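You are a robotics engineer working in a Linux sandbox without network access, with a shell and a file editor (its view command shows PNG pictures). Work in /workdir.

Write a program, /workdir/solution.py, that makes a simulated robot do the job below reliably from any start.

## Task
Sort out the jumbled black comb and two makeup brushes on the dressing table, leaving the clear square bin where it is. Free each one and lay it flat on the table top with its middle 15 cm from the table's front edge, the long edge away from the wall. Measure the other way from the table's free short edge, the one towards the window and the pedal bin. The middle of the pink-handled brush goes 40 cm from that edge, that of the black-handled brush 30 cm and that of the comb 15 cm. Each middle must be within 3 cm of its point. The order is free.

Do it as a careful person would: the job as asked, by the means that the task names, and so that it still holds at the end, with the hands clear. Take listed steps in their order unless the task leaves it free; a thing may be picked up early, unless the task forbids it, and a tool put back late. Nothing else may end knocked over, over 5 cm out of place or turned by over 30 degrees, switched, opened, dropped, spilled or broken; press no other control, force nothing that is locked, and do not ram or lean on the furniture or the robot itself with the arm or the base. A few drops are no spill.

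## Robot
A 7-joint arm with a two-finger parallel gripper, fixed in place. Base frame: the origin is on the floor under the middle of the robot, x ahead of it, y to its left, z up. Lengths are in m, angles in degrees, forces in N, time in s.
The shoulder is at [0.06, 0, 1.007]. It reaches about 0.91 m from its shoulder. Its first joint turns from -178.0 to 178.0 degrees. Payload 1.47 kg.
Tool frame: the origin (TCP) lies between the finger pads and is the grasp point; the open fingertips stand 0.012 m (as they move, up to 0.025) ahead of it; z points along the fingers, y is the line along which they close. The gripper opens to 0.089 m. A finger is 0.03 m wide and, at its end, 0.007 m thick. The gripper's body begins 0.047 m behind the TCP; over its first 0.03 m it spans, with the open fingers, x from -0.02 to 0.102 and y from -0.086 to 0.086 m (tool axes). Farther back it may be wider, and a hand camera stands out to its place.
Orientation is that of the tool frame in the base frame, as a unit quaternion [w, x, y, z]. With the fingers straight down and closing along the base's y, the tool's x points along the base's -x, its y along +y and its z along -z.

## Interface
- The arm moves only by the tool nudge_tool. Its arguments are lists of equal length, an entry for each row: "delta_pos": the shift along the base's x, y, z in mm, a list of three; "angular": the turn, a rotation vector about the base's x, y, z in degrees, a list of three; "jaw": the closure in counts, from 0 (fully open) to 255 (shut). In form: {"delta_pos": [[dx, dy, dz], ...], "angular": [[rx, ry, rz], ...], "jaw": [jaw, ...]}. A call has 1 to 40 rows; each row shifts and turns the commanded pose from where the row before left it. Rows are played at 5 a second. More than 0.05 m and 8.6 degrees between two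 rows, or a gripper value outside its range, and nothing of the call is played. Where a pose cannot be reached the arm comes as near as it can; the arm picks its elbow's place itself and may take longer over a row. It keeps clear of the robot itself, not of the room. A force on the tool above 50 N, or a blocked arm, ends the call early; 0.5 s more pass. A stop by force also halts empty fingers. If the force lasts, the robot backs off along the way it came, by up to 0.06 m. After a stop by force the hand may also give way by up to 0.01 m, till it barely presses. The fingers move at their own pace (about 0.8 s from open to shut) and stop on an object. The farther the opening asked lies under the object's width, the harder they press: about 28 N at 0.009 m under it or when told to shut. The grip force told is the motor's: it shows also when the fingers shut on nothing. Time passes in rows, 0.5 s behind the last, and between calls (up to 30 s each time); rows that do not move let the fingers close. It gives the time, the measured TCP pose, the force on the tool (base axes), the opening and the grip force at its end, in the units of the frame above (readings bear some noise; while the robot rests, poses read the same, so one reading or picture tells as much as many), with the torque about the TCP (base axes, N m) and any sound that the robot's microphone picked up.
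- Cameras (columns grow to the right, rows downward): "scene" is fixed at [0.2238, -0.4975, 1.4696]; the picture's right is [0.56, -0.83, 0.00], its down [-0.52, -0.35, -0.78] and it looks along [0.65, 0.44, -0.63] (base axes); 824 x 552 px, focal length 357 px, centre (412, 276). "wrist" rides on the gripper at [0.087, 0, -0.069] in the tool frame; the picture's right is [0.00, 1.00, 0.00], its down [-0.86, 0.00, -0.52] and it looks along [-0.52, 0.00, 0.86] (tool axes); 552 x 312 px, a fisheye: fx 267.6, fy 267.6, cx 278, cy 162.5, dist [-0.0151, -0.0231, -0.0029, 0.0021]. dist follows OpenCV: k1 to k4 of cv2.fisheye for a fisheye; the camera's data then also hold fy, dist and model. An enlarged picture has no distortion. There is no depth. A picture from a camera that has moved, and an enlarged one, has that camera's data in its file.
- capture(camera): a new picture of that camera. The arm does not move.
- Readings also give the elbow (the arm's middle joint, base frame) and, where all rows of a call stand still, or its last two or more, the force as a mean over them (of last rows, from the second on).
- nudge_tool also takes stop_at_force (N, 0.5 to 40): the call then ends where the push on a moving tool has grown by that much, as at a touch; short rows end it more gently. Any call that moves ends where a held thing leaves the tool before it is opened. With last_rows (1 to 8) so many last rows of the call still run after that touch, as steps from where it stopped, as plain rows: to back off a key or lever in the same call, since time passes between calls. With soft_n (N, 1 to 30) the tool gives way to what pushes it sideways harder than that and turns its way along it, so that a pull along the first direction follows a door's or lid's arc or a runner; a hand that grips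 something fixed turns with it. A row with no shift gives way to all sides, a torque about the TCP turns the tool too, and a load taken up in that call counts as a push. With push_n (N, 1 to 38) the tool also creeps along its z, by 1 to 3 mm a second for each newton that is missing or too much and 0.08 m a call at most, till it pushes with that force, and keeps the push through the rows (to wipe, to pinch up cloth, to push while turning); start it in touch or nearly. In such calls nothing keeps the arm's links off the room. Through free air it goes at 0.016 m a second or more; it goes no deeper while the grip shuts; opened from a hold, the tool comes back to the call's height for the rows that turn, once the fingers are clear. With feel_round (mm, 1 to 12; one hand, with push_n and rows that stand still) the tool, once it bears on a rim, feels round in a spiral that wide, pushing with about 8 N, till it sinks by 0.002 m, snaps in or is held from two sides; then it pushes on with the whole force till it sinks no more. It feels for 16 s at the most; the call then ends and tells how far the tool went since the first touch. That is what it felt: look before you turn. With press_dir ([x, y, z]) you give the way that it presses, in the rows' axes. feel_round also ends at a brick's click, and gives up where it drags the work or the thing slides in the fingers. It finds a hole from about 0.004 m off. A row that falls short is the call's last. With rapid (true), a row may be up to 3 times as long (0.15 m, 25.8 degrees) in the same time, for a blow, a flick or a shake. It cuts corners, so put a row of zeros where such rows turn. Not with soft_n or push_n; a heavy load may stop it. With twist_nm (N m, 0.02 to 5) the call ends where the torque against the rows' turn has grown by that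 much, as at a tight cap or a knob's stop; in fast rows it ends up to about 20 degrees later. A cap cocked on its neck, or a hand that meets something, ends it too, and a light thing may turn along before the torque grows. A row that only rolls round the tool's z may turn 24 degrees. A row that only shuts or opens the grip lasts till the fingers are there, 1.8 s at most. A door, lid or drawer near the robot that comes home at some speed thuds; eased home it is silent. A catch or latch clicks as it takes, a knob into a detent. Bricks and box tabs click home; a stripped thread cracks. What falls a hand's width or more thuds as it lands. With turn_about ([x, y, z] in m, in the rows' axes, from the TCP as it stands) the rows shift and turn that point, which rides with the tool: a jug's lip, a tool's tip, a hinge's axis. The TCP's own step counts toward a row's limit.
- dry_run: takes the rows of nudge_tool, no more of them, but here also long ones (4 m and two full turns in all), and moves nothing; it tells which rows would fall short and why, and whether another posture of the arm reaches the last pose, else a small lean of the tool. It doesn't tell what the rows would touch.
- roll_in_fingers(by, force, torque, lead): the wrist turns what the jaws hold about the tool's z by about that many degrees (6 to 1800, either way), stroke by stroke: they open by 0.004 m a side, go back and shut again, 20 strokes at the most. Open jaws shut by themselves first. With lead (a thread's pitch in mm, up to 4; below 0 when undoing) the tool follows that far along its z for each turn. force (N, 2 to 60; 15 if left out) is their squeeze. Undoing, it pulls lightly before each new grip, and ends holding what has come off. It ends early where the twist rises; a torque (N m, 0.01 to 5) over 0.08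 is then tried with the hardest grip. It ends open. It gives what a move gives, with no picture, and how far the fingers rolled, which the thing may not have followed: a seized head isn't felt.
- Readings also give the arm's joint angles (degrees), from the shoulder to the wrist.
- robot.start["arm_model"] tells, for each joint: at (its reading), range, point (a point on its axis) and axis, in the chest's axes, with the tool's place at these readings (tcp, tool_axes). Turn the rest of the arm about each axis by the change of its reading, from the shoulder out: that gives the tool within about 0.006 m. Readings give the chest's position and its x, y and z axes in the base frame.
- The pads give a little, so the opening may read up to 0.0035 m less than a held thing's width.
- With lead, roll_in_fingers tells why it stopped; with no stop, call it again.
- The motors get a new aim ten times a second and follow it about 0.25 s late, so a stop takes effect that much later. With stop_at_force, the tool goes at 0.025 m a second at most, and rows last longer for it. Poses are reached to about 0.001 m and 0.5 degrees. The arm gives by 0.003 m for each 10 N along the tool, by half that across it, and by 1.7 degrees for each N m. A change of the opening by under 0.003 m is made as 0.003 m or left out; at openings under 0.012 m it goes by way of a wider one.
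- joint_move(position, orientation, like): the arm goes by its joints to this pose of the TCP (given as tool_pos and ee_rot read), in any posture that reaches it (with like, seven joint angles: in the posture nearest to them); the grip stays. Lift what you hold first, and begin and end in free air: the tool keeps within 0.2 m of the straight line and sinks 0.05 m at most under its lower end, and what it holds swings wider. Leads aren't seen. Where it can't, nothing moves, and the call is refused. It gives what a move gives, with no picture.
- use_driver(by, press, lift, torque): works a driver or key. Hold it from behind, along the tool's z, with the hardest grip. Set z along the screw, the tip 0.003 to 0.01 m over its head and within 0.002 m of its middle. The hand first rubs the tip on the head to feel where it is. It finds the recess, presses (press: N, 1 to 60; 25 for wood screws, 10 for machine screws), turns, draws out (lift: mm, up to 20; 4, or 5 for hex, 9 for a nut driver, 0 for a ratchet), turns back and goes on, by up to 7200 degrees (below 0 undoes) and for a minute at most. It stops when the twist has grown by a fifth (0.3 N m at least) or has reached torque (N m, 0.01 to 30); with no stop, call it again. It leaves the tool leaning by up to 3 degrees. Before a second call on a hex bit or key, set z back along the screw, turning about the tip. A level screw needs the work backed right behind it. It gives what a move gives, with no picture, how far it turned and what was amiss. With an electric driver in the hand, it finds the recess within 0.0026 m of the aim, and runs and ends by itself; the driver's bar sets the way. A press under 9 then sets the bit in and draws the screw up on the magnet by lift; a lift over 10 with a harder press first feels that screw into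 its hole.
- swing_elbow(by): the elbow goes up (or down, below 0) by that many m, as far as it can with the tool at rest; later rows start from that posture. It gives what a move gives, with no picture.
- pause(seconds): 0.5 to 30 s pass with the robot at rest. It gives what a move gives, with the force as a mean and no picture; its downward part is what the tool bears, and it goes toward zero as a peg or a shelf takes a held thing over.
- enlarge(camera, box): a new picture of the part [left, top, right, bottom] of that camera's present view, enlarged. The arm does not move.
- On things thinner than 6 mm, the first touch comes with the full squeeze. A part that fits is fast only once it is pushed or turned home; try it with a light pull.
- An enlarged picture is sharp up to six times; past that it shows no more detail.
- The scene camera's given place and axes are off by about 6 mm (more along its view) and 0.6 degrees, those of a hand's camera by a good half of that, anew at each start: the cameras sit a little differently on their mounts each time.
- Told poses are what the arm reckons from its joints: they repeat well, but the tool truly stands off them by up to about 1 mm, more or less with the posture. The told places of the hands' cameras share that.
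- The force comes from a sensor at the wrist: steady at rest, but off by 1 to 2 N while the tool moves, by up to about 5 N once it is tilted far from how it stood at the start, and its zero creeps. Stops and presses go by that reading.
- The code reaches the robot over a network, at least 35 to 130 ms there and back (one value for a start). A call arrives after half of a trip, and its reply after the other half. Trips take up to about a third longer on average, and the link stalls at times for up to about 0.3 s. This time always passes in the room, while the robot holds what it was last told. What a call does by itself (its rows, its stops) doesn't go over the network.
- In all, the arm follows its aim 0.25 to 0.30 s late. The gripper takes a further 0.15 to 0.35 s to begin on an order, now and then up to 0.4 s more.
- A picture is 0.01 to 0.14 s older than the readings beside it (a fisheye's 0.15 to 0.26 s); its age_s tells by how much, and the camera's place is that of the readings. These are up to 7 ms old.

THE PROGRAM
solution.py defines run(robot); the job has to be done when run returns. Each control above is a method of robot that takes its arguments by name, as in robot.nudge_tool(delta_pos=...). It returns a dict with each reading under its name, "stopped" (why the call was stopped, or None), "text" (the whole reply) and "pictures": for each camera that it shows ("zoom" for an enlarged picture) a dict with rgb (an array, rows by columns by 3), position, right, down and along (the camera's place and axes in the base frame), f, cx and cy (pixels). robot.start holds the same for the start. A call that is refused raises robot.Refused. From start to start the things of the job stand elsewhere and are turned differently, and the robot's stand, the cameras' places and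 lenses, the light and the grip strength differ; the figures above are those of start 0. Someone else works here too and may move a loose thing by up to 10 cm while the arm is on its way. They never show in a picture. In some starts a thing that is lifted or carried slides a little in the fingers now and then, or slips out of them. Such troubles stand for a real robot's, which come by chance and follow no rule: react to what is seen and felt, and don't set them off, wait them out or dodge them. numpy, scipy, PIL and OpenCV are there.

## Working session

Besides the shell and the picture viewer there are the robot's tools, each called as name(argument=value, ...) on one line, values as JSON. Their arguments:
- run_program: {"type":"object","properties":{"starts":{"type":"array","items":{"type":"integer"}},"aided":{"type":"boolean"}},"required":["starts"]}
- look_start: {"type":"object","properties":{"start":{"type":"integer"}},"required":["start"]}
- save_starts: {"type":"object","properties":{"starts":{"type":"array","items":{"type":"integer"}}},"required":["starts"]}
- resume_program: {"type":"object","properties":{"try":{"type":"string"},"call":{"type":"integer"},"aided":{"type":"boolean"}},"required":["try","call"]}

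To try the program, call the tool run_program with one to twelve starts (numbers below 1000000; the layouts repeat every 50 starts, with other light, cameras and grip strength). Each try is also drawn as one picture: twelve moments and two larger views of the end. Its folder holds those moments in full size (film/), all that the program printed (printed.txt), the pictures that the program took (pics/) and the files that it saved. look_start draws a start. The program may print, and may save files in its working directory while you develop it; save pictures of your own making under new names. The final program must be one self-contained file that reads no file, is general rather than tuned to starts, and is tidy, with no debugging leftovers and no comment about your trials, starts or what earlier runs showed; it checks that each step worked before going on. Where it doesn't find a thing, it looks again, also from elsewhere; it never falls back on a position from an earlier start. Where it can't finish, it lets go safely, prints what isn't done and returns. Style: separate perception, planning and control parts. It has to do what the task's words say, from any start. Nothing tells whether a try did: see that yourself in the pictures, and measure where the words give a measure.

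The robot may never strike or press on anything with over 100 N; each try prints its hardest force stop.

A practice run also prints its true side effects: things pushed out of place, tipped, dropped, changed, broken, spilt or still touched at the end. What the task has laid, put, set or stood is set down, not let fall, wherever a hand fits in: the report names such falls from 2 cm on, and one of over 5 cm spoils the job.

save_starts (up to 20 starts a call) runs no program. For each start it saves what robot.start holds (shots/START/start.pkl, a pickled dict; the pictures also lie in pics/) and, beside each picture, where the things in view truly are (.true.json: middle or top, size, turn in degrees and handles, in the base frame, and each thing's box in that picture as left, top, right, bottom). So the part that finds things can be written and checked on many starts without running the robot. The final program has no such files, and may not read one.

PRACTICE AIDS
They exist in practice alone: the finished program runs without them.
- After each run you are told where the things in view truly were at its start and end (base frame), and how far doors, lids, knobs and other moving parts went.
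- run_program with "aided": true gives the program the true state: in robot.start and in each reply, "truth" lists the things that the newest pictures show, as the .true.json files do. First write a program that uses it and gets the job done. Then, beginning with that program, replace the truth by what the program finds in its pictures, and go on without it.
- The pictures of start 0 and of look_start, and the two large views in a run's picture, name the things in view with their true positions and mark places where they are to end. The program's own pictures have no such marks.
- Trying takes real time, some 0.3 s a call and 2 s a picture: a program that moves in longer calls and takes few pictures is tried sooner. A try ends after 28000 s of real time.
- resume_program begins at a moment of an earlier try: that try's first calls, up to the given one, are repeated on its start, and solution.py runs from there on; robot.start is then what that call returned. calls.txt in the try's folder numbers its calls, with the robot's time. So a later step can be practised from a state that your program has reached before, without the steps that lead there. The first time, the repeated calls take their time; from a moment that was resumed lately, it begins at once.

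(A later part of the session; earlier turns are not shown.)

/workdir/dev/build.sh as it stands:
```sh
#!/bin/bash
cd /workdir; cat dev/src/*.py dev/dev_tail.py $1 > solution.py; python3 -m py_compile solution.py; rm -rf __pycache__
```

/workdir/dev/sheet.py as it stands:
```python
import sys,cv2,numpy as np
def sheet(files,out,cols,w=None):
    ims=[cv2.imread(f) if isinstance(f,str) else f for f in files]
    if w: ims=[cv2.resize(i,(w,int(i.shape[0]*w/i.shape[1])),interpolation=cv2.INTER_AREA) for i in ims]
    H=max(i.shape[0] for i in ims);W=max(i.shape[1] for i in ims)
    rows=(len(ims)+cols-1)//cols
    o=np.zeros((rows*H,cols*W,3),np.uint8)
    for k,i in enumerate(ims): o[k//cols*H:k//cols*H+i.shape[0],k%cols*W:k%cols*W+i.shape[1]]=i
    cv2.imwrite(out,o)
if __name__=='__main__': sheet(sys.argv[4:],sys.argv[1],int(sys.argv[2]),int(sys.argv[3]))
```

```bash
cd /workdir && cat dev/src/30_ctrl.py dev/src/40_job.py
```

```text
# ======================================================================================
# Control
# ======================================================================================


class Arm:
    """Moves the tool and the fingers and keeps the newest readings."""

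    def __init__(self, robot):
        self.robot = robot
        self.reading = robot.start
        self.jaw = self.counts(self.width)

    @staticmethod
    def counts(opening):
        return int(np.clip(round(254 * (1 - opening / FULL_OPENING)), 0, 255))

    @property
    def tool(self):
        w, x, y, z = self.reading["ee_rot"]
        return Pose(np.array(self.reading["tool_pos"]), Rotation.from_quat([x, y, z, w]).as_matrix())

    @property
    def width(self):
        return self.reading["width"]

    def rows(self, waypoints, step, angle_step):
        """Shifts (mm) and turns (degrees) that lead through the waypoints."""
        path, twist = [self.tool], -self.reading["joint angles"][6] * DEG
        for waypoint in waypoints:
            path += tool_path(path[-1], waypoint, step, angle_step, twist)
            twist = None
        return ([((b.p - a.p) * 1000).tolist() for a, b in zip(path, path[1:])],
                [(turn_between(a.R, b.R) / DEG).tolist() for a, b in zip(path, path[1:])])

    def reaches(self, *waypoints):
        shifts, turns = self.rows(waypoints, 0.15, 25 * DEG)
        try:
            reply = self.robot.dry_run(delta_pos=shifts, angular=turns, jaw=[self.jaw] * len(shifts))
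        except self.robot.Refused:
            return False
        return "fall short" not in reply["text"]

    def move(self, *waypoints, step=0.04, angle_step=8 * DEG, **options):
        """Go through the waypoints; tell whether the tool got to the last one unhindered."""
        shifts, turns = self.rows(waypoints, step, angle_step)
        for i in range(0, len(shifts), 40):
            part = slice(i, i + 40)
            self.reading = self.robot.nudge_tool(delta_pos=shifts[part], angular=turns[part],
                                                 jaw=[self.jaw] * len(shifts[part]), **options)
            if self.reading["stopped"]:
                return False
        return np.linalg.norm(self.tool.p - waypoints[-1].p) < 0.008

    def swing_to(self, pose):
        """Go to a pose in free air by the joints, ending with the elbow up."""
        x, y, z, w = Rotation.from_matrix(pose.R).as_quat().tolist()
        like = [float(heading(pose.p - SHOULDER) / DEG), 20, 0, 100, 0, 30, float(-lean_and_twist(pose)[1] / DEG)]
        try:
            self.reading = self.robot.joint_move(position=pose.p.tolist(), orientation=[w, x, y, z], like=like)
        except self.robot.Refused:
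            return self.move(pose)
        return not self.reading["stopped"]

    def set_opening(self, opening):
        self.jaw = self.counts(opening)
        self.reading = self.robot.nudge_tool(delta_pos=[[0, 0, 0]], angular=[[0, 0, 0]], jaw=[self.jaw])

    def holds(self, width):
        """Whether the fingers press on something of about this width."""
        return abs(self.width - width) < 0.006 and self.reading["grasp_force"] > 5

    def feel_down(self, z, force):
        """Creep down towards height z; tell whether something stopped the tool with this force."""
        self.move(self.tool.at_height(z), step=0.001, stop_at_force=force)
        return bool(self.reading["stopped"])

    def rest(self):
        self.reading = self.robot.pause(seconds=0.6)


class Camera:
    """Takes views with the wrist camera while the arm is at rest."""

    def __init__(self, robot, arm):
        self.robot, self.arm = robot, arm
        self.mount_error = np.zeros(3)
        rows, columns = robot.start["pictures"]["wrist"]["rgb"].shape[:2]
        self.middle_box = [(columns - rows) // 2, 0, (columns + rows) // 2, rows]

    def view(self, enlarged=False):
        self.arm.rest()
        if enlarged:
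            picture = self.robot.enlarge(camera="wrist", box=self.middle_box)["pictures"]["zoom"]
        else:
            picture = self.robot.capture(camera="wrist")["pictures"]["wrist"]
        return View(picture, self.arm.tool, self.arm.width, self.mount_error)

    def views_from(self, poses, enlarged=False):
        """A view from each of these tool poses, with the fingers open and so out of the way."""
        if self.arm.jaw > 0:
            self.arm.set_opening(FULL_OPENING)
        views = []
        for pose in poses:
            self.arm.swing_to(pose)
            views.append(self.view(enlarged))
        return views

    def calibrate(self, views):
        """Learn how the camera sits on its mount from these views, and give them corrected."""
        self.mount_error = self.mount_error + np.median([find_mount_error(view) for view in views], axis=0)
        return [View(view.picture, view.tool, view.opening, self.mount_error) for view in views]


def take(arm, grasp):
    """Come down around a thing and shut the fingers on it; tell whether it is held."""
    if not arm.move(grasp.tool.shifted(0.02 * UP), step=0.004, stop_at_force=5):
        return False
    if grasp.by_touch:
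        # The fingertips swing downward as they shut, so they start that much over the surface.
        swing = hand_bottom(grasp.tool, grasp.opening) - hand_bottom(grasp.tool, grasp.width)
        arm.move(grasp.tool.shifted(0.004 * UP), step=0.002, stop_at_force=4)
        arm.feel_down(grasp.tool.p[2] - swing - 0.006, 3)
        arm.move(arm.tool.shifted(UP * max(swing, 0.0005)), step=0.002)
    else:
        arm.move(grasp.tool, step=0.002, stop_at_force=4)
    if arm.tool.p[2] > grasp.tool.p[2] + 0.004:
        return False
    arm.set_opening(max(grasp.width - 0.012, 0.0))
    return arm.holds(grasp.width)


def set_down(arm, z, opening):
    """Lower a held thing until it or the fingertips touch, at about TCP height z, and let go."""
    if arm.tool.p[2] > z + 0.012:
        arm.move(arm.tool.at_height(z + 0.010), step=0.003, stop_at_force=4)
    arm.feel_down(z - 0.008, 3)
    if arm.tool.p[2] > z + 0.005:  # it hangs askew: a little more push brings it level
        arm.feel_down(z, 6)
    arm.set_opening(arm.width + 0.006)
    arm.set_opening(opening)


# ======================================================================================
# The job
# ======================================================================================

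CLOSE_ENOUGH = 0.019  # a thing farther from its goal is laid again
MOST_ROUNDS = 24


class Job:
    """Looks, moves the topmost misplaced thing to its goal, and looks again till all lie right."""

    def __init__(self, robot):
        self.arm = Arm(robot)
        self.camera = Camera(robot, self.arm)
        self.world = None
        self.looked_at = None  # the middle of the last close look, while nothing was touched since
        self.doubted = {}      # poses that the look before the grasp did not bear out
        self.failed = {name: [] for name in GOALS}

    def run(self):
        table = self.find_table()
        if table is None:
            return
        self.world = World(table, {})
        for _ in range(MOST_ROUNDS):
            if not self.misplaced():
                self.inspect(np.mean([self.world.goal(name) for name in GOALS], axis=0), distance=0.33)
                if not self.misplaced():
                    return
            if not self.located() and not self.search():
                return
            self.move_one()

    def misplaced(self):
        return [name for name in GOALS if not self.world.is_laid(name, CLOSE_ENOUGH)]

    def located(self):
        """The misplaced things whose places are known, those on top of the heap first."""
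        names = [name for name in self.misplaced() if name in self.world.things]
        return sorted(names, key=lambda name: len(self.world.lying_on(name)))

    def undone(self):
        """Sentences on what is not done."""
        if self.world is None:
            return ["the table's free corner was not found, so nothing was moved"]
        return [f"the {name} was not found" if name not in self.world.things else
                f"the {name} is {100 * self.world.miss(name):.0f} cm from its place"
                + ("" if self.world.lies_flat(name) else " and does not lie flat on the table")
                for name in GOALS if not self.world.is_laid(name, GOAL_TOLERANCE)]

    def find_table(self):
        """Sweep the camera round until the table's corner shows, then measure it from close above."""
        def sweep(*bearings):
            return self.camera.views_from(
                viewing_pose(SHOULDER + 0.62 * level(bearing * DEG) - 0.25 * UP, 0.54, 42 * DEG) for bearing in bearings)

        views = self.camera.calibrate(sweep(45, 15, -15, -45))
        for more in ((), (-30, 0, 30), (75, 60), (-60, -75)):
            views += sweep(*more)
            guess = guess_table(views)
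            if guess is not None:
                poses = [viewing_pose(guess.to_world([0.07, y, 0.0]), 0.38, 31 * DEG) for y in (0.08, 0.27)]
                table = measure_table(self.camera.views_from(poses), guess)
                if table is not None:
                    return table
        return None

    def search(self):
        """Look over the whole table for the missing things; tell whether one was found."""
        table, tried = self.world.table, []

        def allowed(points):
            x, y, _ = table.to_local(points).T
            untried = [np.linalg.norm((points - place)[:, :2], axis=1) > 0.1 for place in tried]
            return np.all([x > -0.03, x < 0.6, y > 0.0, np.linalg.norm(points - SHOULDER, axis=1) < 1.0] + untried, axis=0)

        for depth, stops in ((0.2, (0.3, 0.55, 0.8)), (0.1, (0.9, 0.65, 0.4, 0.15)), (0.35, (0.2, 0.45, 0.7))):
            views = self.camera.views_from(viewing_pose(table.to_world([depth, y, 0.0]), 0.48, 38 * DEG) for y in stops)
            masks = [np.float32(view.clear) for view in views]
            tried.clear()
            for _ in range(2):
                guesses = [find_thing(name, views, masks, self.world.top, allowed) for name in self.misplaced()]
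                DBG.extend(('search', *g) for g in guesses)
                pose, _ = max(guesses, key=lambda guess: guess[1].mean())
                if pose is None:
                    break
                self.inspect(pose.p)
                if self.located() or not self.misplaced():
                    return True
                tried.append(pose.p)
        return False

    def inspect(self, place, distance=0.28):
        """Look closely at a place from three sides and note what is there now."""
        world = self.world
        self.looked_at = np.r_[place[:2], world.top + 0.03]
        views = self.camera.views_from(close_viewing_poses(self.looked_at, distance), enlarged=True)
        found = find_things(views, world.top, lambda points: self.in_sight(points, 0.2))
        world.things = {name: pose for name, pose in world.things.items() if not self.in_sight(pose.p, 0.15)} | found
        world.bin = find_bin(views, world.top, place) or world.bin

    def in_sight(self, points, radius):
        return self.looked_at is not None and np.linalg.norm((points - self.looked_at)[..., :2], axis=-1) < radius

    def move_one(self):
        """Move the first of the located things that lies free and can be laid at its goal."""
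        passed = set()
        for _ in range(2 * len(GOALS)):
            name = next((name for name in self.located() if name not in passed), None)
            if name is None:
                break
            if not self.in_sight(self.world.things[name].p, 0.06):
                self.inspect(self.world.things[name].p)
                continue
            passed.add(name)
            if self.world.lying_on(name):
                continue
            for transfer in plan_transfers(self.world, name, self.failed[name])[:60:4]:
                hover, path = above(self.world, transfer.grasp.tool), plan_carry(self.world, transfer)
                if self.arm.reaches(hover, transfer.grasp.tool, *path[::4], transfer.release):
                    self.looked_at = None
                    return self.carry_out(transfer, hover, path)
        self.looked_at = None

    def still_there(self, name):
        """Whether the thing is where it was seen, by a last look or else by two close looks."""
        pose, doubted = self.world.things[name], self.doubted.pop(name, None)
        if shows_at(self.camera.view(), name, pose) or doubted and np.linalg.norm(doubted.p - pose.p) < 0.004:
            return True
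        self.doubted[name] = pose
        return False

    def carry_out(self, transfer, hover, path):
        """Take a thing, carry it and lay it down; after any mishap, look where it has got to."""
        arm, world, name, grasp = self.arm, self.world, transfer.name, transfer.grasp
        arm.set_opening(grasp.opening)
        if not arm.move(hover) or not self.still_there(name):
            return
        if not take(arm, grasp):
            print(f"The {name} was not gripped; looking again.")
            self.failed[name].append(grasp)
            arm.set_opening(grasp.opening)
            arm.move(arm.tool.at_height(hover.p[2]), step=0.01)
            return
        arrived = (arm.move(path[0], step=0.005, stop_at_force=12) and arm.holds(grasp.width)
                   and arm.move(*path[1:]))
        place = (arm.tool @ transfer.held).p
        if arm.holds(grasp.width):
            set_down(arm, transfer.release.p[2], grasp.opening)
        else:
            print(f"The {name} slipped out of the fingers; looking for it.")
            arrived = False
            arm.set_opening(grasp.opening)
        del world.things[name]
        arm.move(above(world, arm.tool), step=0.015)
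        if arrived and shows_at(self.camera.view(), name, transfer.lying):
            world.things[name] = transfer.lying
        else:
            self.inspect(place)


def run(robot):
    job = Job(robot)
    job.run()
    undone = job.undone()
    print("Not done: " + "; ".join(undone) + "." if undone else "The comb and both brushes lie at their places.")
```

```bash
cd /workdir && ls runs/011_start8 && cat runs/011_start8/trace.txt | cut -c1-220; cat runs/011_start8/printed.txt; cat dev/lib.py dev/showlog.py
```

```text
calls.txt
film
film.png
log.pkl
pics
printed.txt
solution.py
trace.txt
view 0 t 4.8 [43.6, -24.1, 1.2, 124.4, 0.8, 37.8, -0.8]
view 1 t 7.5 [14.9, -24.1, 0.0, 124.5, 0.4, 37.8, -0.3]
view 2 t 10.2 [-14.8, -24.3, -0.3, 124.7, 0.2, 37.4, -0.2]
view 3 t 13.7 [-43.7, -24.2, -1.0, 124.6, -0.8, 37.6, 0.4]
    guess 0.429
view 4 t 22.0 [-39.8, 14.6, 0.3, 100.0, -0.3, 34.4, 0.1]
view 5 t 24.5 [-31.5, -5.4, 6.0, 124.4, 1.3, 30.0, -1.0]
    [0.795, 0.931]
view 6 t 28.1 [-28.0, 0.8, 8.7, 106.1, -0.4, 35.2, 0.3]
view 7 t 31.6 [0.4, -6.8, 1.1, 114.4, 0.3, 34.5, 0.0]
view 8 t 34.5 [33.5, 3.3, -11.6, 103.2, 1.0, 35.8, -0.9]
    search [0.870 0.043 0.8139 y170 p-1 r1] [0.69, 0.64, 0.65]
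    search [0.865 0.055 0.7881 y-136 p8 r0] [0.69, 0.69, 0.53]
    search [0.859 0.056 0.7804 y-130 p-4 r0] [0.44, 0.42, 0.17]
view 9 t 40.8 [3.4, 31.6, -3.5, 95.4, 13.5, 13.2, 31.2]
view 10 t 44.9 [2.8, 31.5, 3.5, 95.5, -13.5, 13.4, -31.0]
view 11 t 47.7 [4.0, 46.7, -1.6, 59.6, 1.3, 45.6, -0.6]
    comb [0.869 0.041 0.8152 y170 p-1 r-1] [0.64, 0.72, 0.75]
    black-handled brush [0.857 0.053 0.7789 y-128 p-12 r0] [0.69, 0.23, 0.56]
    pink-handled brush [0.865 0.053 0.7906 y-136 p5 r0] [0.45, 0.62, 0.34]
    bin [0.869, 0.05, 0.006] 0.414
TRANSFER comb cost 1.9 2.9 held [-0.002, 0.0, 0.016] [-0.866, 0.0, -0.5] open 0.062 False spare 0.030 0.102 clear 0.0157 rel z 0.7862 lean 29.451
jaw 0.0620 0.0619 0.1 [0.0, -0.1, -0.3] 
move {} t 57.2 True z 0.8831 off [-0.3 -0.3  0.1] w 0.0619 0.1 [0.0, 0.0, -1.1]  
view 12 t 58.4 [8.1, 56.4, -7.6, 57.3, 0.4, 37.6, 15.2]
    shows comb 0.691 0.002 0.002 -0.010
move {'step': 0.004, 'stop_at_force': 5} t 61.0 True z 0.8498 off [ 0.1 -0.4 -0.6] w 0.0619 0.0 [0.2, 0.1, -0.1]  
move {'step': 0.002, 'stop_at_force': 4} t 63.6 True z 0.8307 off [-0.2  0.1  0.3] w 0.0619 0.1 [0.5, 0.2, -0.4]  
jaw 0.0280 0.0399 27.6 [0.3, 0.2, -0.1] 
move {'step': 0.005, 'stop_at_force': 12} t 66.9 True z 0.8616 off [-0.1 -0.2  0.9] w 0.0399 28.1 [0.1, 0.1, -1.0]  
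move {} t 73.1 True z 0.8053 off [-0.2 -0.5 -0.9] w 0.0399 28.3 [0.1, -0.1, -0.6]  
move {'step': 0.003, 'stop_at_force': 4} t 74.6 True z 0.7965 off [0.2 0.1 0.3] w 0.0399 28.2 [0.2, -0.1, -0.8]  
move {'step': 0.001, 'stop_at_force': 3} t 77.6 False z 0.7889 off [ 0.  -0.6 10.7] w 0.0399 27.7 [0.4, 0.0, 0.2] stopped in row 12: the force on the tool changed by as much  
jaw 0.0459 0.046 0.0 [0.1, -0.1, -0.5] 
jaw 0.0620 0.0619 0.0 [0.2, -0.1, -0.5] 
move {'step': 0.015} t 82.5 True z 0.876 off [-0.6  0.2 -0.2] w 0.0619 0.0 [0.1, -0.1, -0.4]  
view 13 t 83.7 [-52.7, 40.5, 22.0, 87.8, 8.5, 30.0, -45.2]
jaw 0.0888 0.0889 0.0 [0.1, 0.0, -0.4] 
    shows comb 0.955 0.001 0.002 0.005
view 14 t 88.9 [0.9, 30.2, -0.3, 95.7, 7.7, 16.2, 35.1]
view 15 t 92.3 [2.3, 30.4, 5.1, 95.6, -14.1, 16.4, -30.8]
view 16 t 95.2 [3.9, 46.5, -0.2, 58.8, 0.2, 48.9, -0.3]
    pink-handled brush [0.865 0.052 0.7876 y-136 p8 r0] [1.0, 0.99, 0.98]
    black-handled brush [0.869 0.051 0.7754 y-45 p-4 r0] [0.74, 0.44, 0.65]
    comb [1.019 0.089 0.7738 y89 p2 r-1] [0.24, 0.26, 0.18]
    bin [0.869, 0.05, 0.006] 0.468
TRANSFER pink-handled brush cost 4.0 4.6 held [-0.028, 0.0, 0.01] [-0.906, 0.0, -0.423] open 0.036 False spare 0.022 0.159 clear 0.0107 rel z 0.7886 lean 34.624
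jaw 0.0360 0.0361 0.1 [0.1, -0.3, -0.2] 
move {} t 106.8 True z 0.8789 off [ 0.8 -0.4  0.3] w 0.0361 0.1 [-0.2, 0.4, -0.2]  
view 17 t 107.9 [-7.2, 61.2, 18.4, 53.1, 1.7, 36.0, -49.3]
    shows pink-handled brush 0.942 0.002 0.001 -0.007
move {'step': 0.004, 'stop_at_force': 5} t 111.3 True z 0.8314 off [-0.4  0.3  0.3] w 0.0361 0.0 [0.2, 0.2, 0.2]  
move {'step': 0.002, 'stop_at_force': 4} t 114.2 True z 0.8118 off [-0.8  0.4  0.7] w 0.0361 0.1 [0.0, 0.3, -0.2]  
jaw 0.0020 0.0137 27.2 [0.1, 0.4, -0.2] 
move {'step': 0.005, 'stop_at_force': 12} t 119.0 True z 0.8814 off [ 0.6  0.1 -0.2] w 0.0137 27.9 [-0.1, 0.1, -0.8]  
move {} t 122.7 True z 0.8102 off [-0.5  0.9 -0. ] w 0.0137 27.7 [0.3, 0.0, -0.3]  
move {'step': 0.003, 'stop_at_force': 4} t 124.1 True z 0.799 off [ 0.7 -0.1  0.4] w 0.0137 27.6 [0.3, -0.1, -0.6]  
move {'step': 0.001, 'stop_at_force': 3} t 127.0 False z 0.7907 off [-0.1  0.  10.1] w 0.0137 27.7 [0.3, -0.2, 0.4] stopped in row 12: the force on the tool changed by as much  
jaw 0.0197 0.0205 0.0 [0.2, 0.0, -0.2] 
jaw 0.0360 0.0365 0.1 [0.2, -0.1, -0.2] 
move {'step': 0.015} t 131.4 True z 0.8763 off [-0.5  0.   0.5] w 0.0365 0.1 [0.0, -0.1, -0.4]  
view 18 t 132.6 [-14.3, 26.7, 2.1, 104.3, 7.9, 28.3, -18.9]
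jaw 0.0888 0.0889 0.0 [0.1, 0.0, -0.5] 
    shows pink-handled brush 0.874 0.001 0.004 0.003
view 19 t 137.3 [5.4, 31.6, -5.3, 95.2, 16.8, 13.7, 28.4]
view 20 t 140.6 [3.6, 31.4, 3.2, 95.4, -13.3, 13.5, -31.1]
view 21 t 143.4 [4.5, 46.2, -1.7, 60.6, 1.8, 45.0, -0.9]
    black-handled brush [0.869 0.050 0.7750 y-45 p-4 r0] [0.79, 0.62, 0.8]
    comb [1.020 0.080 0.7742 y-90 p-1 r-4] [0.25, 0.28, 0.19]
    pink-handled brush [1.037 -0.059 0.7959 y98 p-25 r0] [0.19, 0.18, 0.46]
    bin [0.869, 0.05, 0.005] 0.479
TRANSFER black-handled brush cost 9.9 10.5 held [-0.008, 0.0, 0.019] [0.94, -0.0, 0.342] open 0.036 False spare 0.005 0.155 clear 0.0026 rel z 0.7896 lean 25.824
jaw 0.0362 0.0365 0.1 [-0.3, -0.1, -0.4] 
move {} t 152.9 True z 0.8787 off [-0.1 -0.2  0.3] w 0.0365 0.0 [0.3, 0.0, -0.1]  
view 22 t 154.1 [11.3, 69.0, -16.5, 33.3, 3.2, 56.0, 53.4]
    shows black-handled brush 0.824 0.000 0.001 -0.004
move {'step': 0.004, 'stop_at_force': 5} t 158.0 True z 0.815 off [ 0.5 -0.4 -0.3] w 0.0365 0.1 [0.2, 0.1, -0.1]  
move {'step': 0.002, 'stop_at_force': 4} t 160.8 True z 0.7954 off [ 0.  -0.3  0.1] w 0.0365 0.1 [0.4, -0.2, 0.6]  
jaw 0.0022 0.0152 27.9 [-0.1, -0.3, 0.4] 
move {'step': 0.005, 'stop_at_force': 12} t 165.8 True z 0.8653 off [-0.8 -0.1  0.5] w 0.0152 27.5 [0.2, -0.1, -0.6]  
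move {} t 170.3 True z 0.8102 off [-1.1  1.2 -1. ] w 0.0152 28.0 [0.2, -0.2, -0.5]  
move {'step': 0.003, 'stop_at_force': 4} t 171.7 True z 0.8004 off [ 0.1 -0.9  0.8] w 0.0152 28.2 [0.0, 0.1, -0.4]  
move {'step': 0.001, 'stop_at_force': 3} t 174.9 False z 0.7918 off [ 0.7 -0.4 10.2] w 0.0152 28.0 [0.2, 0.1, 0.8] stopped in row 13: the force on the tool changed by as much  
jaw 0.0212 0.022 0.0 [0.2, 0.0, -0.1] 
jaw 0.0362 0.0369 0.1 [0.2, 0.0, -0.2] 
move {'step': 0.015} t 179.3 True z 0.8764 off [-0.6  0.2  0.5] w 0.0369 0.2 [0.3, -0.3, -0.5]  
view 23 t 180.7 [-32.4, 28.0, 11.3, 103.5, 8.5, 27.5, -30.1]
jaw 0.0888 0.0889 0.1 [0.3, -0.2, -0.4] 
    shows black-handled brush 0.726 0.002 0.003 -0.052
view 24 t 185.7 [-22.4, 6.9, -6.0, 114.7, 7.9, 28.7, 33.0]
view 25 t 189.1 [-19.2, 6.9, 3.4, 114.5, -6.9, 28.9, -33.8]
view 26 t 192.1 [-23.0, 25.9, 1.2, 80.2, -0.5, 55.9, 0.2]
    comb [0.674 -0.378 0.7610 y-180 p-0 r3] [0.97, 0.72, 0.92]
    pink-handled brush [0.671 -0.129 0.7703 y180 p-3 r0] [0.97, 0.96, 0.86]
    black-handled brush [0.673 -0.230 0.7680 y-3 p-6 r0] [0.7, 0.75, 0.68]
    bin [0.519, -0.237, 0.984] 0.029
TABLE [0.523 -0.532 0.7580 y0 p0 r0] mount [0.001, -0.002, 0.0]
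The comb and both brushes lie at their places.
import glob,pickle,sys,time
sys.path.insert(0,'/workdir/dev')
from sheet import sheet
for f in sorted(glob.glob('/workdir/dev/src/*.py')): exec(compile(open(f).read(),f,'exec'))
RUNS=sorted(glob.glob('/workdir/runs/007_start8')+glob.glob('/workdir/runs/009_*')+glob.glob('/workdir/runs/010_*'))
def load(r): return pickle.load(open(r+'/log.pkl','rb'))
def mk(l,e=np.zeros(3)): return View(l['pic'],Pose(l['p'],l['R']),l['w'],e)
def tpose(x):
    t=x['tilt']*DEG;p=np.linspace(0,min(t,np.pi-t,1.2),200);r=np.arccos(np.clip(np.cos(t)/np.cos(p),-1,1));s=np.array(x['size'])
    e=s[0]*np.sin(p)+(s[1]*abs(np.sin(r))+s[2]*abs(np.cos(r)))*np.cos(p)-(x['foot_top_z'][1]-x['foot_top_z'][0])
    return Pose(np.array(x['centre']),turn('ZY',[x['yaw']*DEG,p[np.argmin(abs(e))]]))
def ttable(T):
    t=T['dressing table'];R=turn('z',(t['yaw']+90)*DEG)
    return Pose(np.array(t['top'])-R@[.38,.715,0],R)
np.set_printoptions(suppress=True,linewidth=200,precision=3)
DBG=[]
import sys,pickle,cv2
sys.path.insert(0,'dev')
from sheet import sheet
L=pickle.load(open(sys.argv[1]+'/log.pkl','rb'))
idx=[int(i) for i in sys.argv[2].split(',')] if len(sys.argv)>2 and sys.argv[2]!='all' else range(len(L))
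ims=[]
for i in idx:
    im=L[i]['pic']['rgb'][...,::-1].copy();cv2.putText(im,f"{i} {L[i]['tag']}",(5,25),0,.9,(0,255,255),2);ims.append(im)
sheet(ims,'dev/a.png',int(sys.argv[3]) if len(sys.argv)>3 else 4,int(sys.argv[4]) if len(sys.argv)>4 else 400)
```

View /workdir/runs/011_start8/film.png

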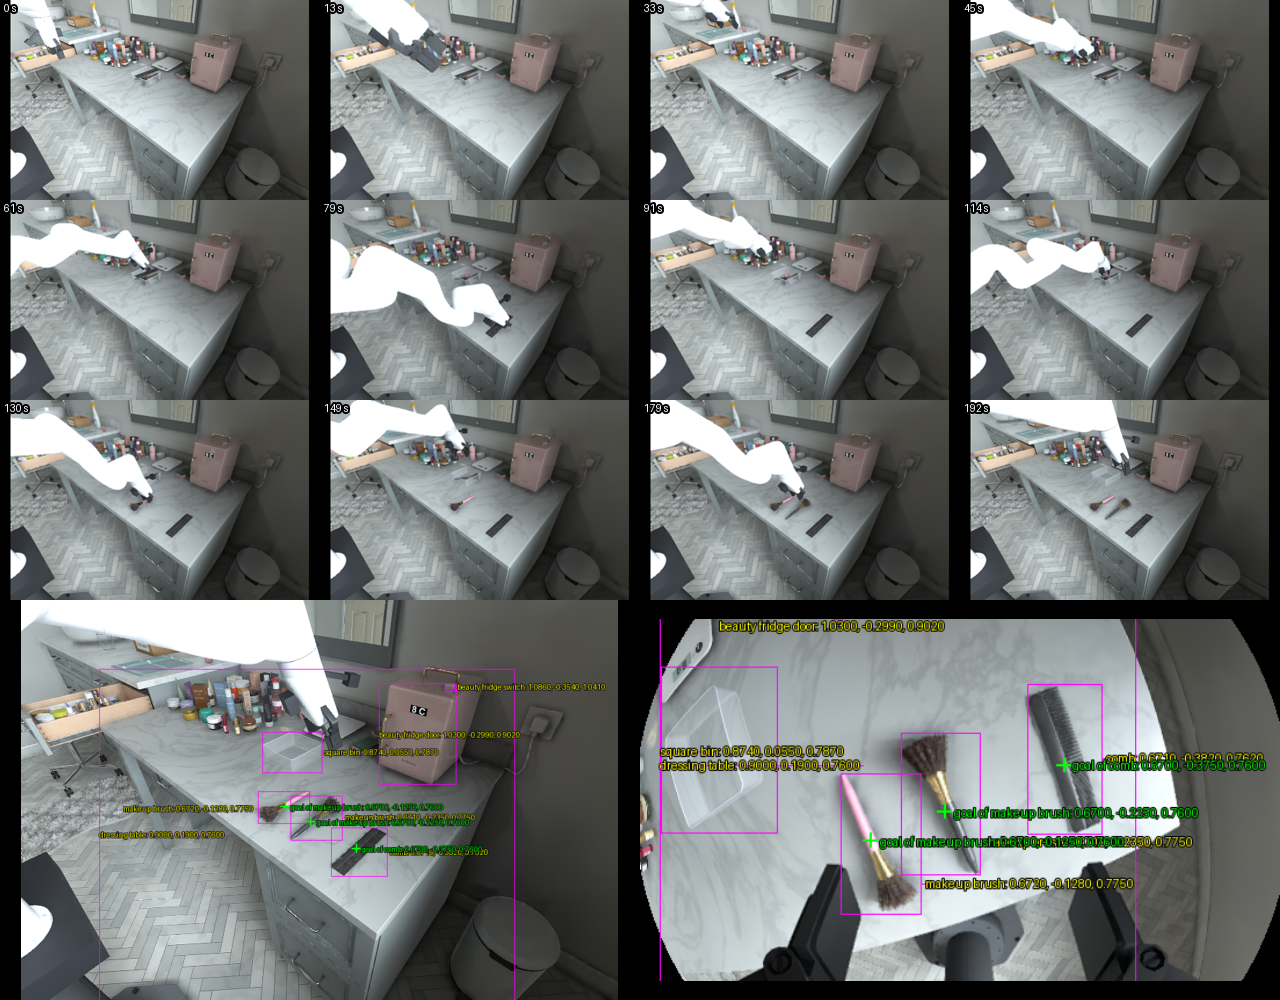

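```bash
cd /workdir && ls runs/011_start8/film runs/011_start8/pics | head -60; dev/build.sh
```

```text
runs/011_start8/film:
00_0s.png
01_13s.png
02_33s.png
03_45s.png
04_61s.png
05_79s.png
06_91s.png
07_114s.png
08_130s.png
09_149s.png
10_179s.png
11_192s.png

runs/011_start8/pics:
000_scene.json
000_scene.png
000_wrist.json
000_wrist.png
003_wrist.json
003_wrist.png
007_wrist.json
007_wrist.png
010_wrist.json
010_wrist.png
014_wrist.json
014_wrist.png
018_wrist.json
018_wrist.png
021_wrist.json
021_wrist.png
025_wrist.json
025_wrist.png
028_wrist.json
028_wrist.png
032_wrist.json
032_wrist.png
036_zoom.json
036_zoom.png
040_zoom.json
040_zoom.png
043_zoom.json
043_zoom.png
049_wrist.json
049_wrist.png
065_wrist.json
065_wrist.png
070_zoom.json
070_zoom.png
074_zoom.json
074_zoom.png
077_zoom.json
077_zoom.png
084_wrist.json
084_wrist.png
099_wrist.json
099_wrist.png
104_zoom.json
104_zoom.png
107_zoom.json
```

run_program(starts=[0,1,2,3,4,9,13,18,20,22,27,14])

```text
start 0: the program ran to its end; ended at 196 s after 117 calls; force stops 0; side effects: none; picture: runs/012_start0/film.png
truly, at the start (base frame, m): comb middle [0.471, 0.598, 0.816], turned 35.0 degrees; dressing table top [0.466, 0.806, 0.76], turned -45.0 degrees; makeup brush middle [0.458, 0.603, 0.792], turned -89.0 degrees; makeup brush middle [0.464, 0.605, 0.779], turned 0.0 degrees
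truly, at the end (base frame, m): comb middle [0.709, 0.244, 0.762], turned 45.0 degrees; dressing table top [0.466, 0.806, 0.76], turned -45.0 degrees; makeup brush middle [0.533, 0.421, 0.775], turned -133.0 degrees; makeup brush middle [0.604, 0.349, 0.776], turned 45.0 degrees; beauty fridge door middle [0.904, 0.553, 0.902], turned to 0.0 degrees (shut 0.0, open 115.0); square bin middle [0.464, 0.605, 0.787], turned -45.0 degrees
truly, parts that move: kitchen scale tare button slides from 0 (shut) to 2 (open) mm: -0 at the start, -0 to -0 on the way, -0 at the end; beauty fridge door turns from 0 (shut) to 115 (open) degrees: 0 at the start, 0 to 0 on the way, 0 at the end; upper table drawer slides from 0 (shut) to 460 (open) mm: 0 at the start, 0 to 0 on the way, 0 at the end
The comb and both brushes lie at their places.

start 1: the program ran to its end; ended at 189 s after 117 calls; force stops 0; side effects: none; picture: runs/012_start1/film.png
truly, at the start (base frame, m): comb middle [0.567, 0.624, 0.816], turned 35.0 degrees; dressing table top [0.502, 0.771, 0.76], turned -45.0 degrees; makeup brush middle [0.554, 0.629, 0.792], turned -89.0 degrees; makeup brush middle [0.56, 0.631, 0.779], turned 0.0 degrees
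truly, at the end (base frame, m): comb middle [0.743, 0.201, 0.762], turned 45.0 degrees; dressing table top [0.502, 0.771, 0.76], turned -45.0 degrees; makeup brush middle [0.567, 0.382, 0.775], turned -134.0 degrees; makeup brush middle [0.637, 0.31, 0.776], turned 46.0 degrees; beauty fridge door middle [0.94, 0.517, 0.902], turned to 0.0 degrees (shut 0.0, open 115.0); beauty fridge switch middle [1.018, 0.518, 1.041], slid to 0.012 (shut 0.0, open 0.012); square bin middle [0.56, 0.634, 0.787], turned -46.0 degrees
truly, parts that move: kitchen scale tare button slides from 0 (shut) to 2 (open) mm: -0 at the start, -0 to -0 on the way, -0 at the end; beauty fridge door turns from 0 (shut) to 115 (open) degrees: 0 at the start, 0 to 0 on the way, 0 at the end; beauty fridge switch slides from 0 (shut) to 12 (open) mm: 12 at the start, 12 to 12 on the way, 12 at the end
The comb and both brushes lie at their places.

start 2: the program ran to its end; ended at 194 s after 117 calls; force stops 0; side effects: none; picture: runs/012_start2/film.png
truly, at the start (base frame, m): comb middle [0.36, 0.487, 0.816], turned 35.0 degrees; dressing table top [0.431, 0.771, 0.76], turned -45.0 degrees; makeup brush middle [0.347, 0.492, 0.792], turned -89.0 degrees; makeup brush middle [0.353, 0.494, 0.779], turned 0.0 degrees; square bin middle [0.353, 0.494, 0.787], turned -45.0 degrees
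truly, at the end (base frame, m): comb middle [0.671, 0.208, 0.762], turned 45.0 degrees; dressing table top [0.431, 0.771, 0.76], turned -45.0 degrees; makeup brush middle [0.493, 0.385, 0.775], turned -133.0 degrees; makeup brush middle [0.565, 0.312, 0.776], turned 46.0 degrees; beauty fridge door middle [0.869, 0.517, 0.902], turned to 0.0 degrees (shut 0.0, open 115.0); square bin middle [0.353, 0.494, 0.787], turned -45.0 degrees
truly, parts that move: kitchen scale tare button slides from 0 (shut) to 2 (open) mm: -0 at the start, -0 to -0 on the way, -0 at the end; upper table drawer slides from 0 (shut) to 460 (open) mm: 0 at the start, 0 to 0 on the way, 0 at the end; beauty fridge door turns from 0 (shut) to 115 (open) degrees: 0 at the start, 0 to 0 on the way, 0 at the end
The comb and both brushes lie at their places.

start 3: the program ran to its end; ended at 344 s after 200 calls; force stops 0; side effects: none; picture: runs/012_start3/film.png
truly, at the start (base frame, m): comb middle [0.499, 0.627, 0.816], turned 35.0 degrees; dressing table top [0.431, 0.771, 0.76], turned -45.0 degrees; makeup brush middle [0.486, 0.632, 0.792], turned -89.0 degrees; makeup brush middle [0.492, 0.634, 0.779], turned 0.0 degrees
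truly, at the end (base frame, m): comb middle [0.671, 0.206, 0.762], turned 44.0 degrees; dressing table top [0.431, 0.771, 0.76], turned -45.0 degrees; makeup brush middle [0.492, 0.384, 0.775], turned -134.0 degrees; makeup brush middle [0.562, 0.319, 0.775], turned 45.0 degrees; beauty fridge door middle [0.869, 0.517, 0.902], turned to 0.0 degrees (shut 0.0, open 115.0); beauty fridge switch middle [0.947, 0.518, 1.041], slid to 0.012 (shut 0.0, open 0.012); square bin middle [0.492, 0.634, 0.787], turned -45.0 degrees
truly, parts that move: kitchen scale tare button slides from 0 (shut) to 2 (open) mm: -0 at the start, -0 to -0 on the way, -0 at the end; beauty fridge door turns from 0 (shut) to 115 (open) degrees: 0 at the start, 0 to 0 on the way, 0 at the end; upper table drawer slides from 0 (shut) to 460 (open) mm: 0 at the start, 0 to 0 on the way, 0 at the end; beauty fridge switch slides from 0 (shut) to 12 (open) mm: 12 at the start, 12 to 12 on the way, 12 at the end
The comb and both brushes lie at their places.

start 4: the program ran to its end; ended at 194 s after 117 calls; force stops 0; side effects: none; picture: runs/012_start4/film.png
truly, at the start (base frame, m): comb middle [0.515, 0.643, 0.816], turned 35.0 degrees; dressing table top [0.431, 0.771, 0.76], turned -45.0 degrees; makeup brush middle [0.503, 0.648, 0.792], turned -89.0 degrees; makeup brush middle [0.509, 0.65, 0.779], turned 0.0 degrees; square bin middle [0.508, 0.65, 0.787], turned -45.0 degrees
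truly, at the end (base frame, m): comb middle [0.669, 0.208, 0.762], turned 45.0 degrees; dressing table top [0.431, 0.771, 0.76], turned -45.0 degrees; makeup brush middle [0.494, 0.388, 0.775], turned -134.0 degrees; makeup brush middle [0.564, 0.317, 0.776], turned 44.0 degrees; beauty fridge door middle [0.869, 0.517, 0.902], turned to 0.0 degrees (shut 0.0, open 115.0); square bin middle [0.508, 0.65, 0.787], turned -45.0 degrees
truly, parts that move: kitchen scale tare button slides from 0 (shut) to 2 (open) mm: -0 at the start, -0 to -0 on the way, -0 at the end; beauty fridge door turns from 0 (shut) to 115 (open) degrees: 0 at the start, 0 to 0 on the way, 0 at the end; cleanser bottle pump slides from 0 (shut) to 12 (open) mm: -0 at the start, -0 to -0 on the way, -0 at the end; upper table drawer slides from 0 (shut) to 460 (open) mm: 0 at the start, 0 to 0 on the way, 0 at the end
The comb and both brushes lie at their places.

start 9: the program ran to its end; ended at 199 s after 117 calls; force stops 0; side effects: none; picture: runs/012_start9/film.png
truly, at the start (base frame, m): comb middle [0.35, 0.478, 0.816], turned 35.0 degrees; dressing table top [0.466, 0.806, 0.76], turned -45.0 degrees; makeup brush middle [0.338, 0.483, 0.792], turned -89.0 degrees; makeup brush middle [0.344, 0.485, 0.779], turned 0.0 degrees; square bin middle [0.343, 0.485, 0.787], turned -45.0 degrees
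truly, at the end (base frame, m): comb middle [0.706, 0.242, 0.762], turned 44.0 degrees; dressing table top [0.466, 0.806, 0.76], turned -45.0 degrees; makeup brush middle [0.53, 0.422, 0.775], turned -133.0 degrees; makeup brush middle [0.601, 0.349, 0.776], turned 45.0 degrees; beauty fridge door middle [0.904, 0.553, 0.902], turned to 0.0 degrees (shut 0.0, open 115.0); square bin middle [0.343, 0.485, 0.787], turned -45.0 degrees; beauty fridge switch middle [0.983, 0.553, 1.041], slid to 0.012 (shut 0.0, open 0.012)
truly, parts that move: upper table drawer slides from 0 (shut) to 460 (open) mm: 0 at the start, 0 to 0 on the way, 0 at the end; beauty fridge door turns from 0 (shut) to 115 (open) degrees: 0 at the start, 0 to 0 on the way, 0 at the end; kitchen scale tare button slides from 0 (shut) to 2 (open) mm: -0 at the start, -0 to -0 on the way, -0 at the end; beauty fridge switch slides from 0 (shut) to 12 (open) mm: 12 at the start, 12 to 12 on the way, 12 at the end
The comb and both brushes lie at their places.

start 13: the program ran to its end; ended at 235 s after 145 calls; force stops 0; side effects: none; picture: runs/012_start13/film.png
truly, at the start (base frame, m): comb middle [0.363, 0.457, 0.816], turned 35.0 degrees; dressing table top [0.466, 0.665, 0.76], turned -45.0 degrees; makeup brush middle [0.351, 0.462, 0.792], turned -89.0 degrees; makeup brush middle [0.356, 0.464, 0.779], turned 0.0 degrees; square bin middle [0.356, 0.464, 0.787], turned -45.0 degrees
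truly, at the end (base frame, m): comb middle [0.709, 0.101, 0.762], turned 45.0 degrees; dressing table top [0.466, 0.665, 0.76], turned -45.0 degrees; makeup brush middle [0.53, 0.276, 0.775], turned -133.0 degrees; makeup brush middle [0.606, 0.203, 0.774], turned 46.0 degrees; beauty fridge door middle [0.904, 0.411, 0.902], turned to 0.0 degrees (shut 0.0, open 115.0); square bin middle [0.356, 0.464, 0.787], turned -45.0 degrees
truly, parts that move: beauty fridge door turns from 0 (shut) to 115 (open) degrees: 0 at the start, 0 to 0 on the way, 0 at the end
The comb slipped out of the fingers; looking for it.
The black-handled brush slipped out of the fingers; looking for it.
The comb and both brushes lie at their places.

start 18: the program ran to its end; ended at 204 s after 118 calls; force stops 0; side effects: none; picture: runs/012_start18/film.png
truly, at the start (base frame, m): comb middle [0.205, 0.615, 0.816], turned 35.0 degrees; dressing table top [0.396, 0.735, 0.76], turned -45.0 degrees; makeup brush middle [0.192, 0.62, 0.792], turned -89.0 degrees; makeup brush middle [0.198, 0.622, 0.779], turned 0.0 degrees
truly, at the end (base frame, m): comb middle [0.638, 0.172, 0.762], turned 45.0 degrees; dressing table top [0.396, 0.735, 0.76], turned -45.0 degrees; makeup brush middle [0.46, 0.35, 0.775], turned -133.0 degrees; makeup brush middle [0.535, 0.284, 0.776], turned 46.0 degrees; beauty fridge door middle [0.834, 0.481, 0.902], turned to 0.0 degrees (shut 0.0, open 115.0); beauty fridge switch middle [0.912, 0.482, 1.041], slid to 0.012 (shut 0.0, open 0.012)
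truly, parts that move: upper table drawer slides from 0 (shut) to 460 (open) mm: 0 at the start, 0 to 0 on the way, 0 at the end; beauty fridge door turns from 0 (shut) to 115 (open) degrees: 0 at the start, 0 to 0 on the way, 0 at the end; beauty fridge switch slides from 0 (shut) to 12 (open) mm: 12 at the start, 12 to 12 on the way, 12 at the end; kitchen scale tare button slides from 0 (shut) to 2 (open) mm: -0 at the start, -0 to -0 on the way, -0 at the end
The comb and both brushes lie at their places.

start 20: the program ran to its end; ended at 189 s after 117 calls; force stops 0; side effects: none; picture: runs/012_start20/film.png
truly, at the start (base frame, m): comb middle [0.865, 0.04, 0.816], turned -10.0 degrees; dressing table top [0.9, 0.19, 0.76], turned -90.0 degrees; makeup brush middle [0.86, 0.052, 0.792], turned -134.0 degrees; makeup brush middle [0.865, 0.05, 0.779], turned -45.0 degrees
truly, at the end (base frame, m): comb middle [0.667, -0.382, 0.762], turned -1.0 degrees; dressing table top [0.9, 0.19, 0.76], turned -90.0 degrees; makeup brush middle [0.674, -0.131, 0.775], turned -180.0 degrees; makeup brush middle [0.67, -0.23, 0.776], turned -1.0 degrees; beauty fridge door middle [1.03, -0.299, 0.902], turned to 0.0 degrees (shut 0.0, open 115.0); square bin middle [0.865, 0.05, 0.787], turned -90.0 degrees
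truly, parts that move: kitchen scale tare button slides from 0 (shut) to 2 (open) mm: -0 at the start, -0 to -0 on the way, -0 at the end; beauty fridge door turns from 0 (shut) to 115 (open) degrees: 0 at the start, 0 to 0 on the way, 0 at the end; upper table drawer slides from 0 (shut) to 460 (open) mm: 0 at the start, 0 to 0 on the way, 0 at the end
The comb and both brushes lie at their places.

start 22: the program ran to its end; ended at 208 s after 117 calls; force stops 0; side effects: none; picture: runs/012_start22/film.png
truly, at the start (base frame, m): comb middle [0.248, 0.572, 0.816], turned 35.0 degrees; dressing table top [0.431, 0.7, 0.76], turned -45.0 degrees; makeup brush middle [0.235, 0.577, 0.792], turned -89.0 degrees; makeup brush middle [0.241, 0.579, 0.779], turned 0.0 degrees
truly, at the end (base frame, m): comb middle [0.673, 0.136, 0.762], turned 45.0 degrees; dressing table top [0.431, 0.7, 0.76], turned -45.0 degrees; makeup brush middle [0.495, 0.313, 0.775], turned -133.0 degrees; makeup brush middle [0.567, 0.242, 0.776], turned 46.0 degrees; beauty fridge door middle [0.869, 0.446, 0.902], turned to 0.0 degrees (shut 0.0, open 115.0)
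truly, parts that move: beauty fridge door turns from 0 (shut) to 115 (open) degrees: 0 at the start, 0 to 0 on the way, 0 at the end; kitchen scale tare button slides from 0 (shut) to 2 (open) mm: -0 at the start, -0 to -0 on the way, -0 at the end
The comb and both brushes lie at their places.

start 27: the program ran to its end; ended at 197 s after 117 calls; force stops 0; side effects: none; picture: runs/012_start27/film.png
truly, at the start (base frame, m): comb middle [0.498, 0.555, 0.816], turned 35.0 degrees; dressing table top [0.466, 0.736, 0.76], turned -45.0 degrees; makeup brush middle [0.486, 0.56, 0.792], turned -89.0 degrees; makeup brush middle [0.491, 0.562, 0.779], turned 0.0 degrees
truly, at the end (base frame, m): comb middle [0.708, 0.174, 0.762], turned 45.0 degrees; dressing table top [0.466, 0.736, 0.76], turned -45.0 degrees; makeup brush middle [0.531, 0.352, 0.775], turned -133.0 degrees; makeup brush middle [0.603, 0.281, 0.776], turned 46.0 degrees; beauty fridge door middle [0.904, 0.482, 0.902], turned to 0.0 degrees (shut 0.0, open 115.0); square bin middle [0.491, 0.562, 0.787], turned -45.0 degrees
truly, parts that move: kitchen scale tare button slides from 0 (shut) to 2 (open) mm: -0 at the start, -0 to -0 on the way, -0 at the end; beauty fridge door turns from 0 (shut) to 115 (open) degrees: 0 at the start, 0 to 0 on the way, 0 at the end; upper table drawer slides from 0 (shut) to 460 (open) mm: 0 at the start, 0 to 0 on the way, 0 at the end
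The comb and both brushes lie at their places.

start 14: the program ran to its end; ended at 194 s after 118 calls; force stops 0; side effects: none; picture: runs/012_start14/film.png
truly, at the start (base frame, m): comb middle [0.314, 0.506, 0.816], turned 35.0 degrees; dressing table top [0.466, 0.665, 0.76], turned -45.0 degrees; makeup brush middle [0.302, 0.511, 0.792], turned -89.0 degrees; makeup brush middle [0.307, 0.513, 0.779], turned 0.0 degrees; square bin middle [0.307, 0.513, 0.787], turned -45.0 degrees; lip balm stick cap middle [0.318, 0.757, 0.816], turned -25.0 degrees; lip balm stick cap middle [0.268, 0.778, 0.816], turned -45.0 degrees; lip balm stick middle [0.318, 0.757, 0.792], turned -25.0 degrees; lip balm stick middle [0.268, 0.778, 0.792], turned -45.0 degrees
truly, at the end (base frame, m): comb middle [0.707, 0.099, 0.762], turned 45.0 degrees; dressing table top [0.466, 0.665, 0.76], turned -45.0 degrees; makeup brush middle [0.53, 0.277, 0.775], turned -133.0 degrees; makeup brush middle [0.605, 0.205, 0.775], turned 47.0 degrees; beauty fridge door middle [0.904, 0.411, 0.902], turned to 0.0 degrees (shut 0.0, open 115.0)
truly, parts that move: beauty fridge door turns from 0 (shut) to 115 (open) degrees: 0 at the start, 0 to 0 on the way, 0 at the end
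The comb and both brushes lie at their places.
```

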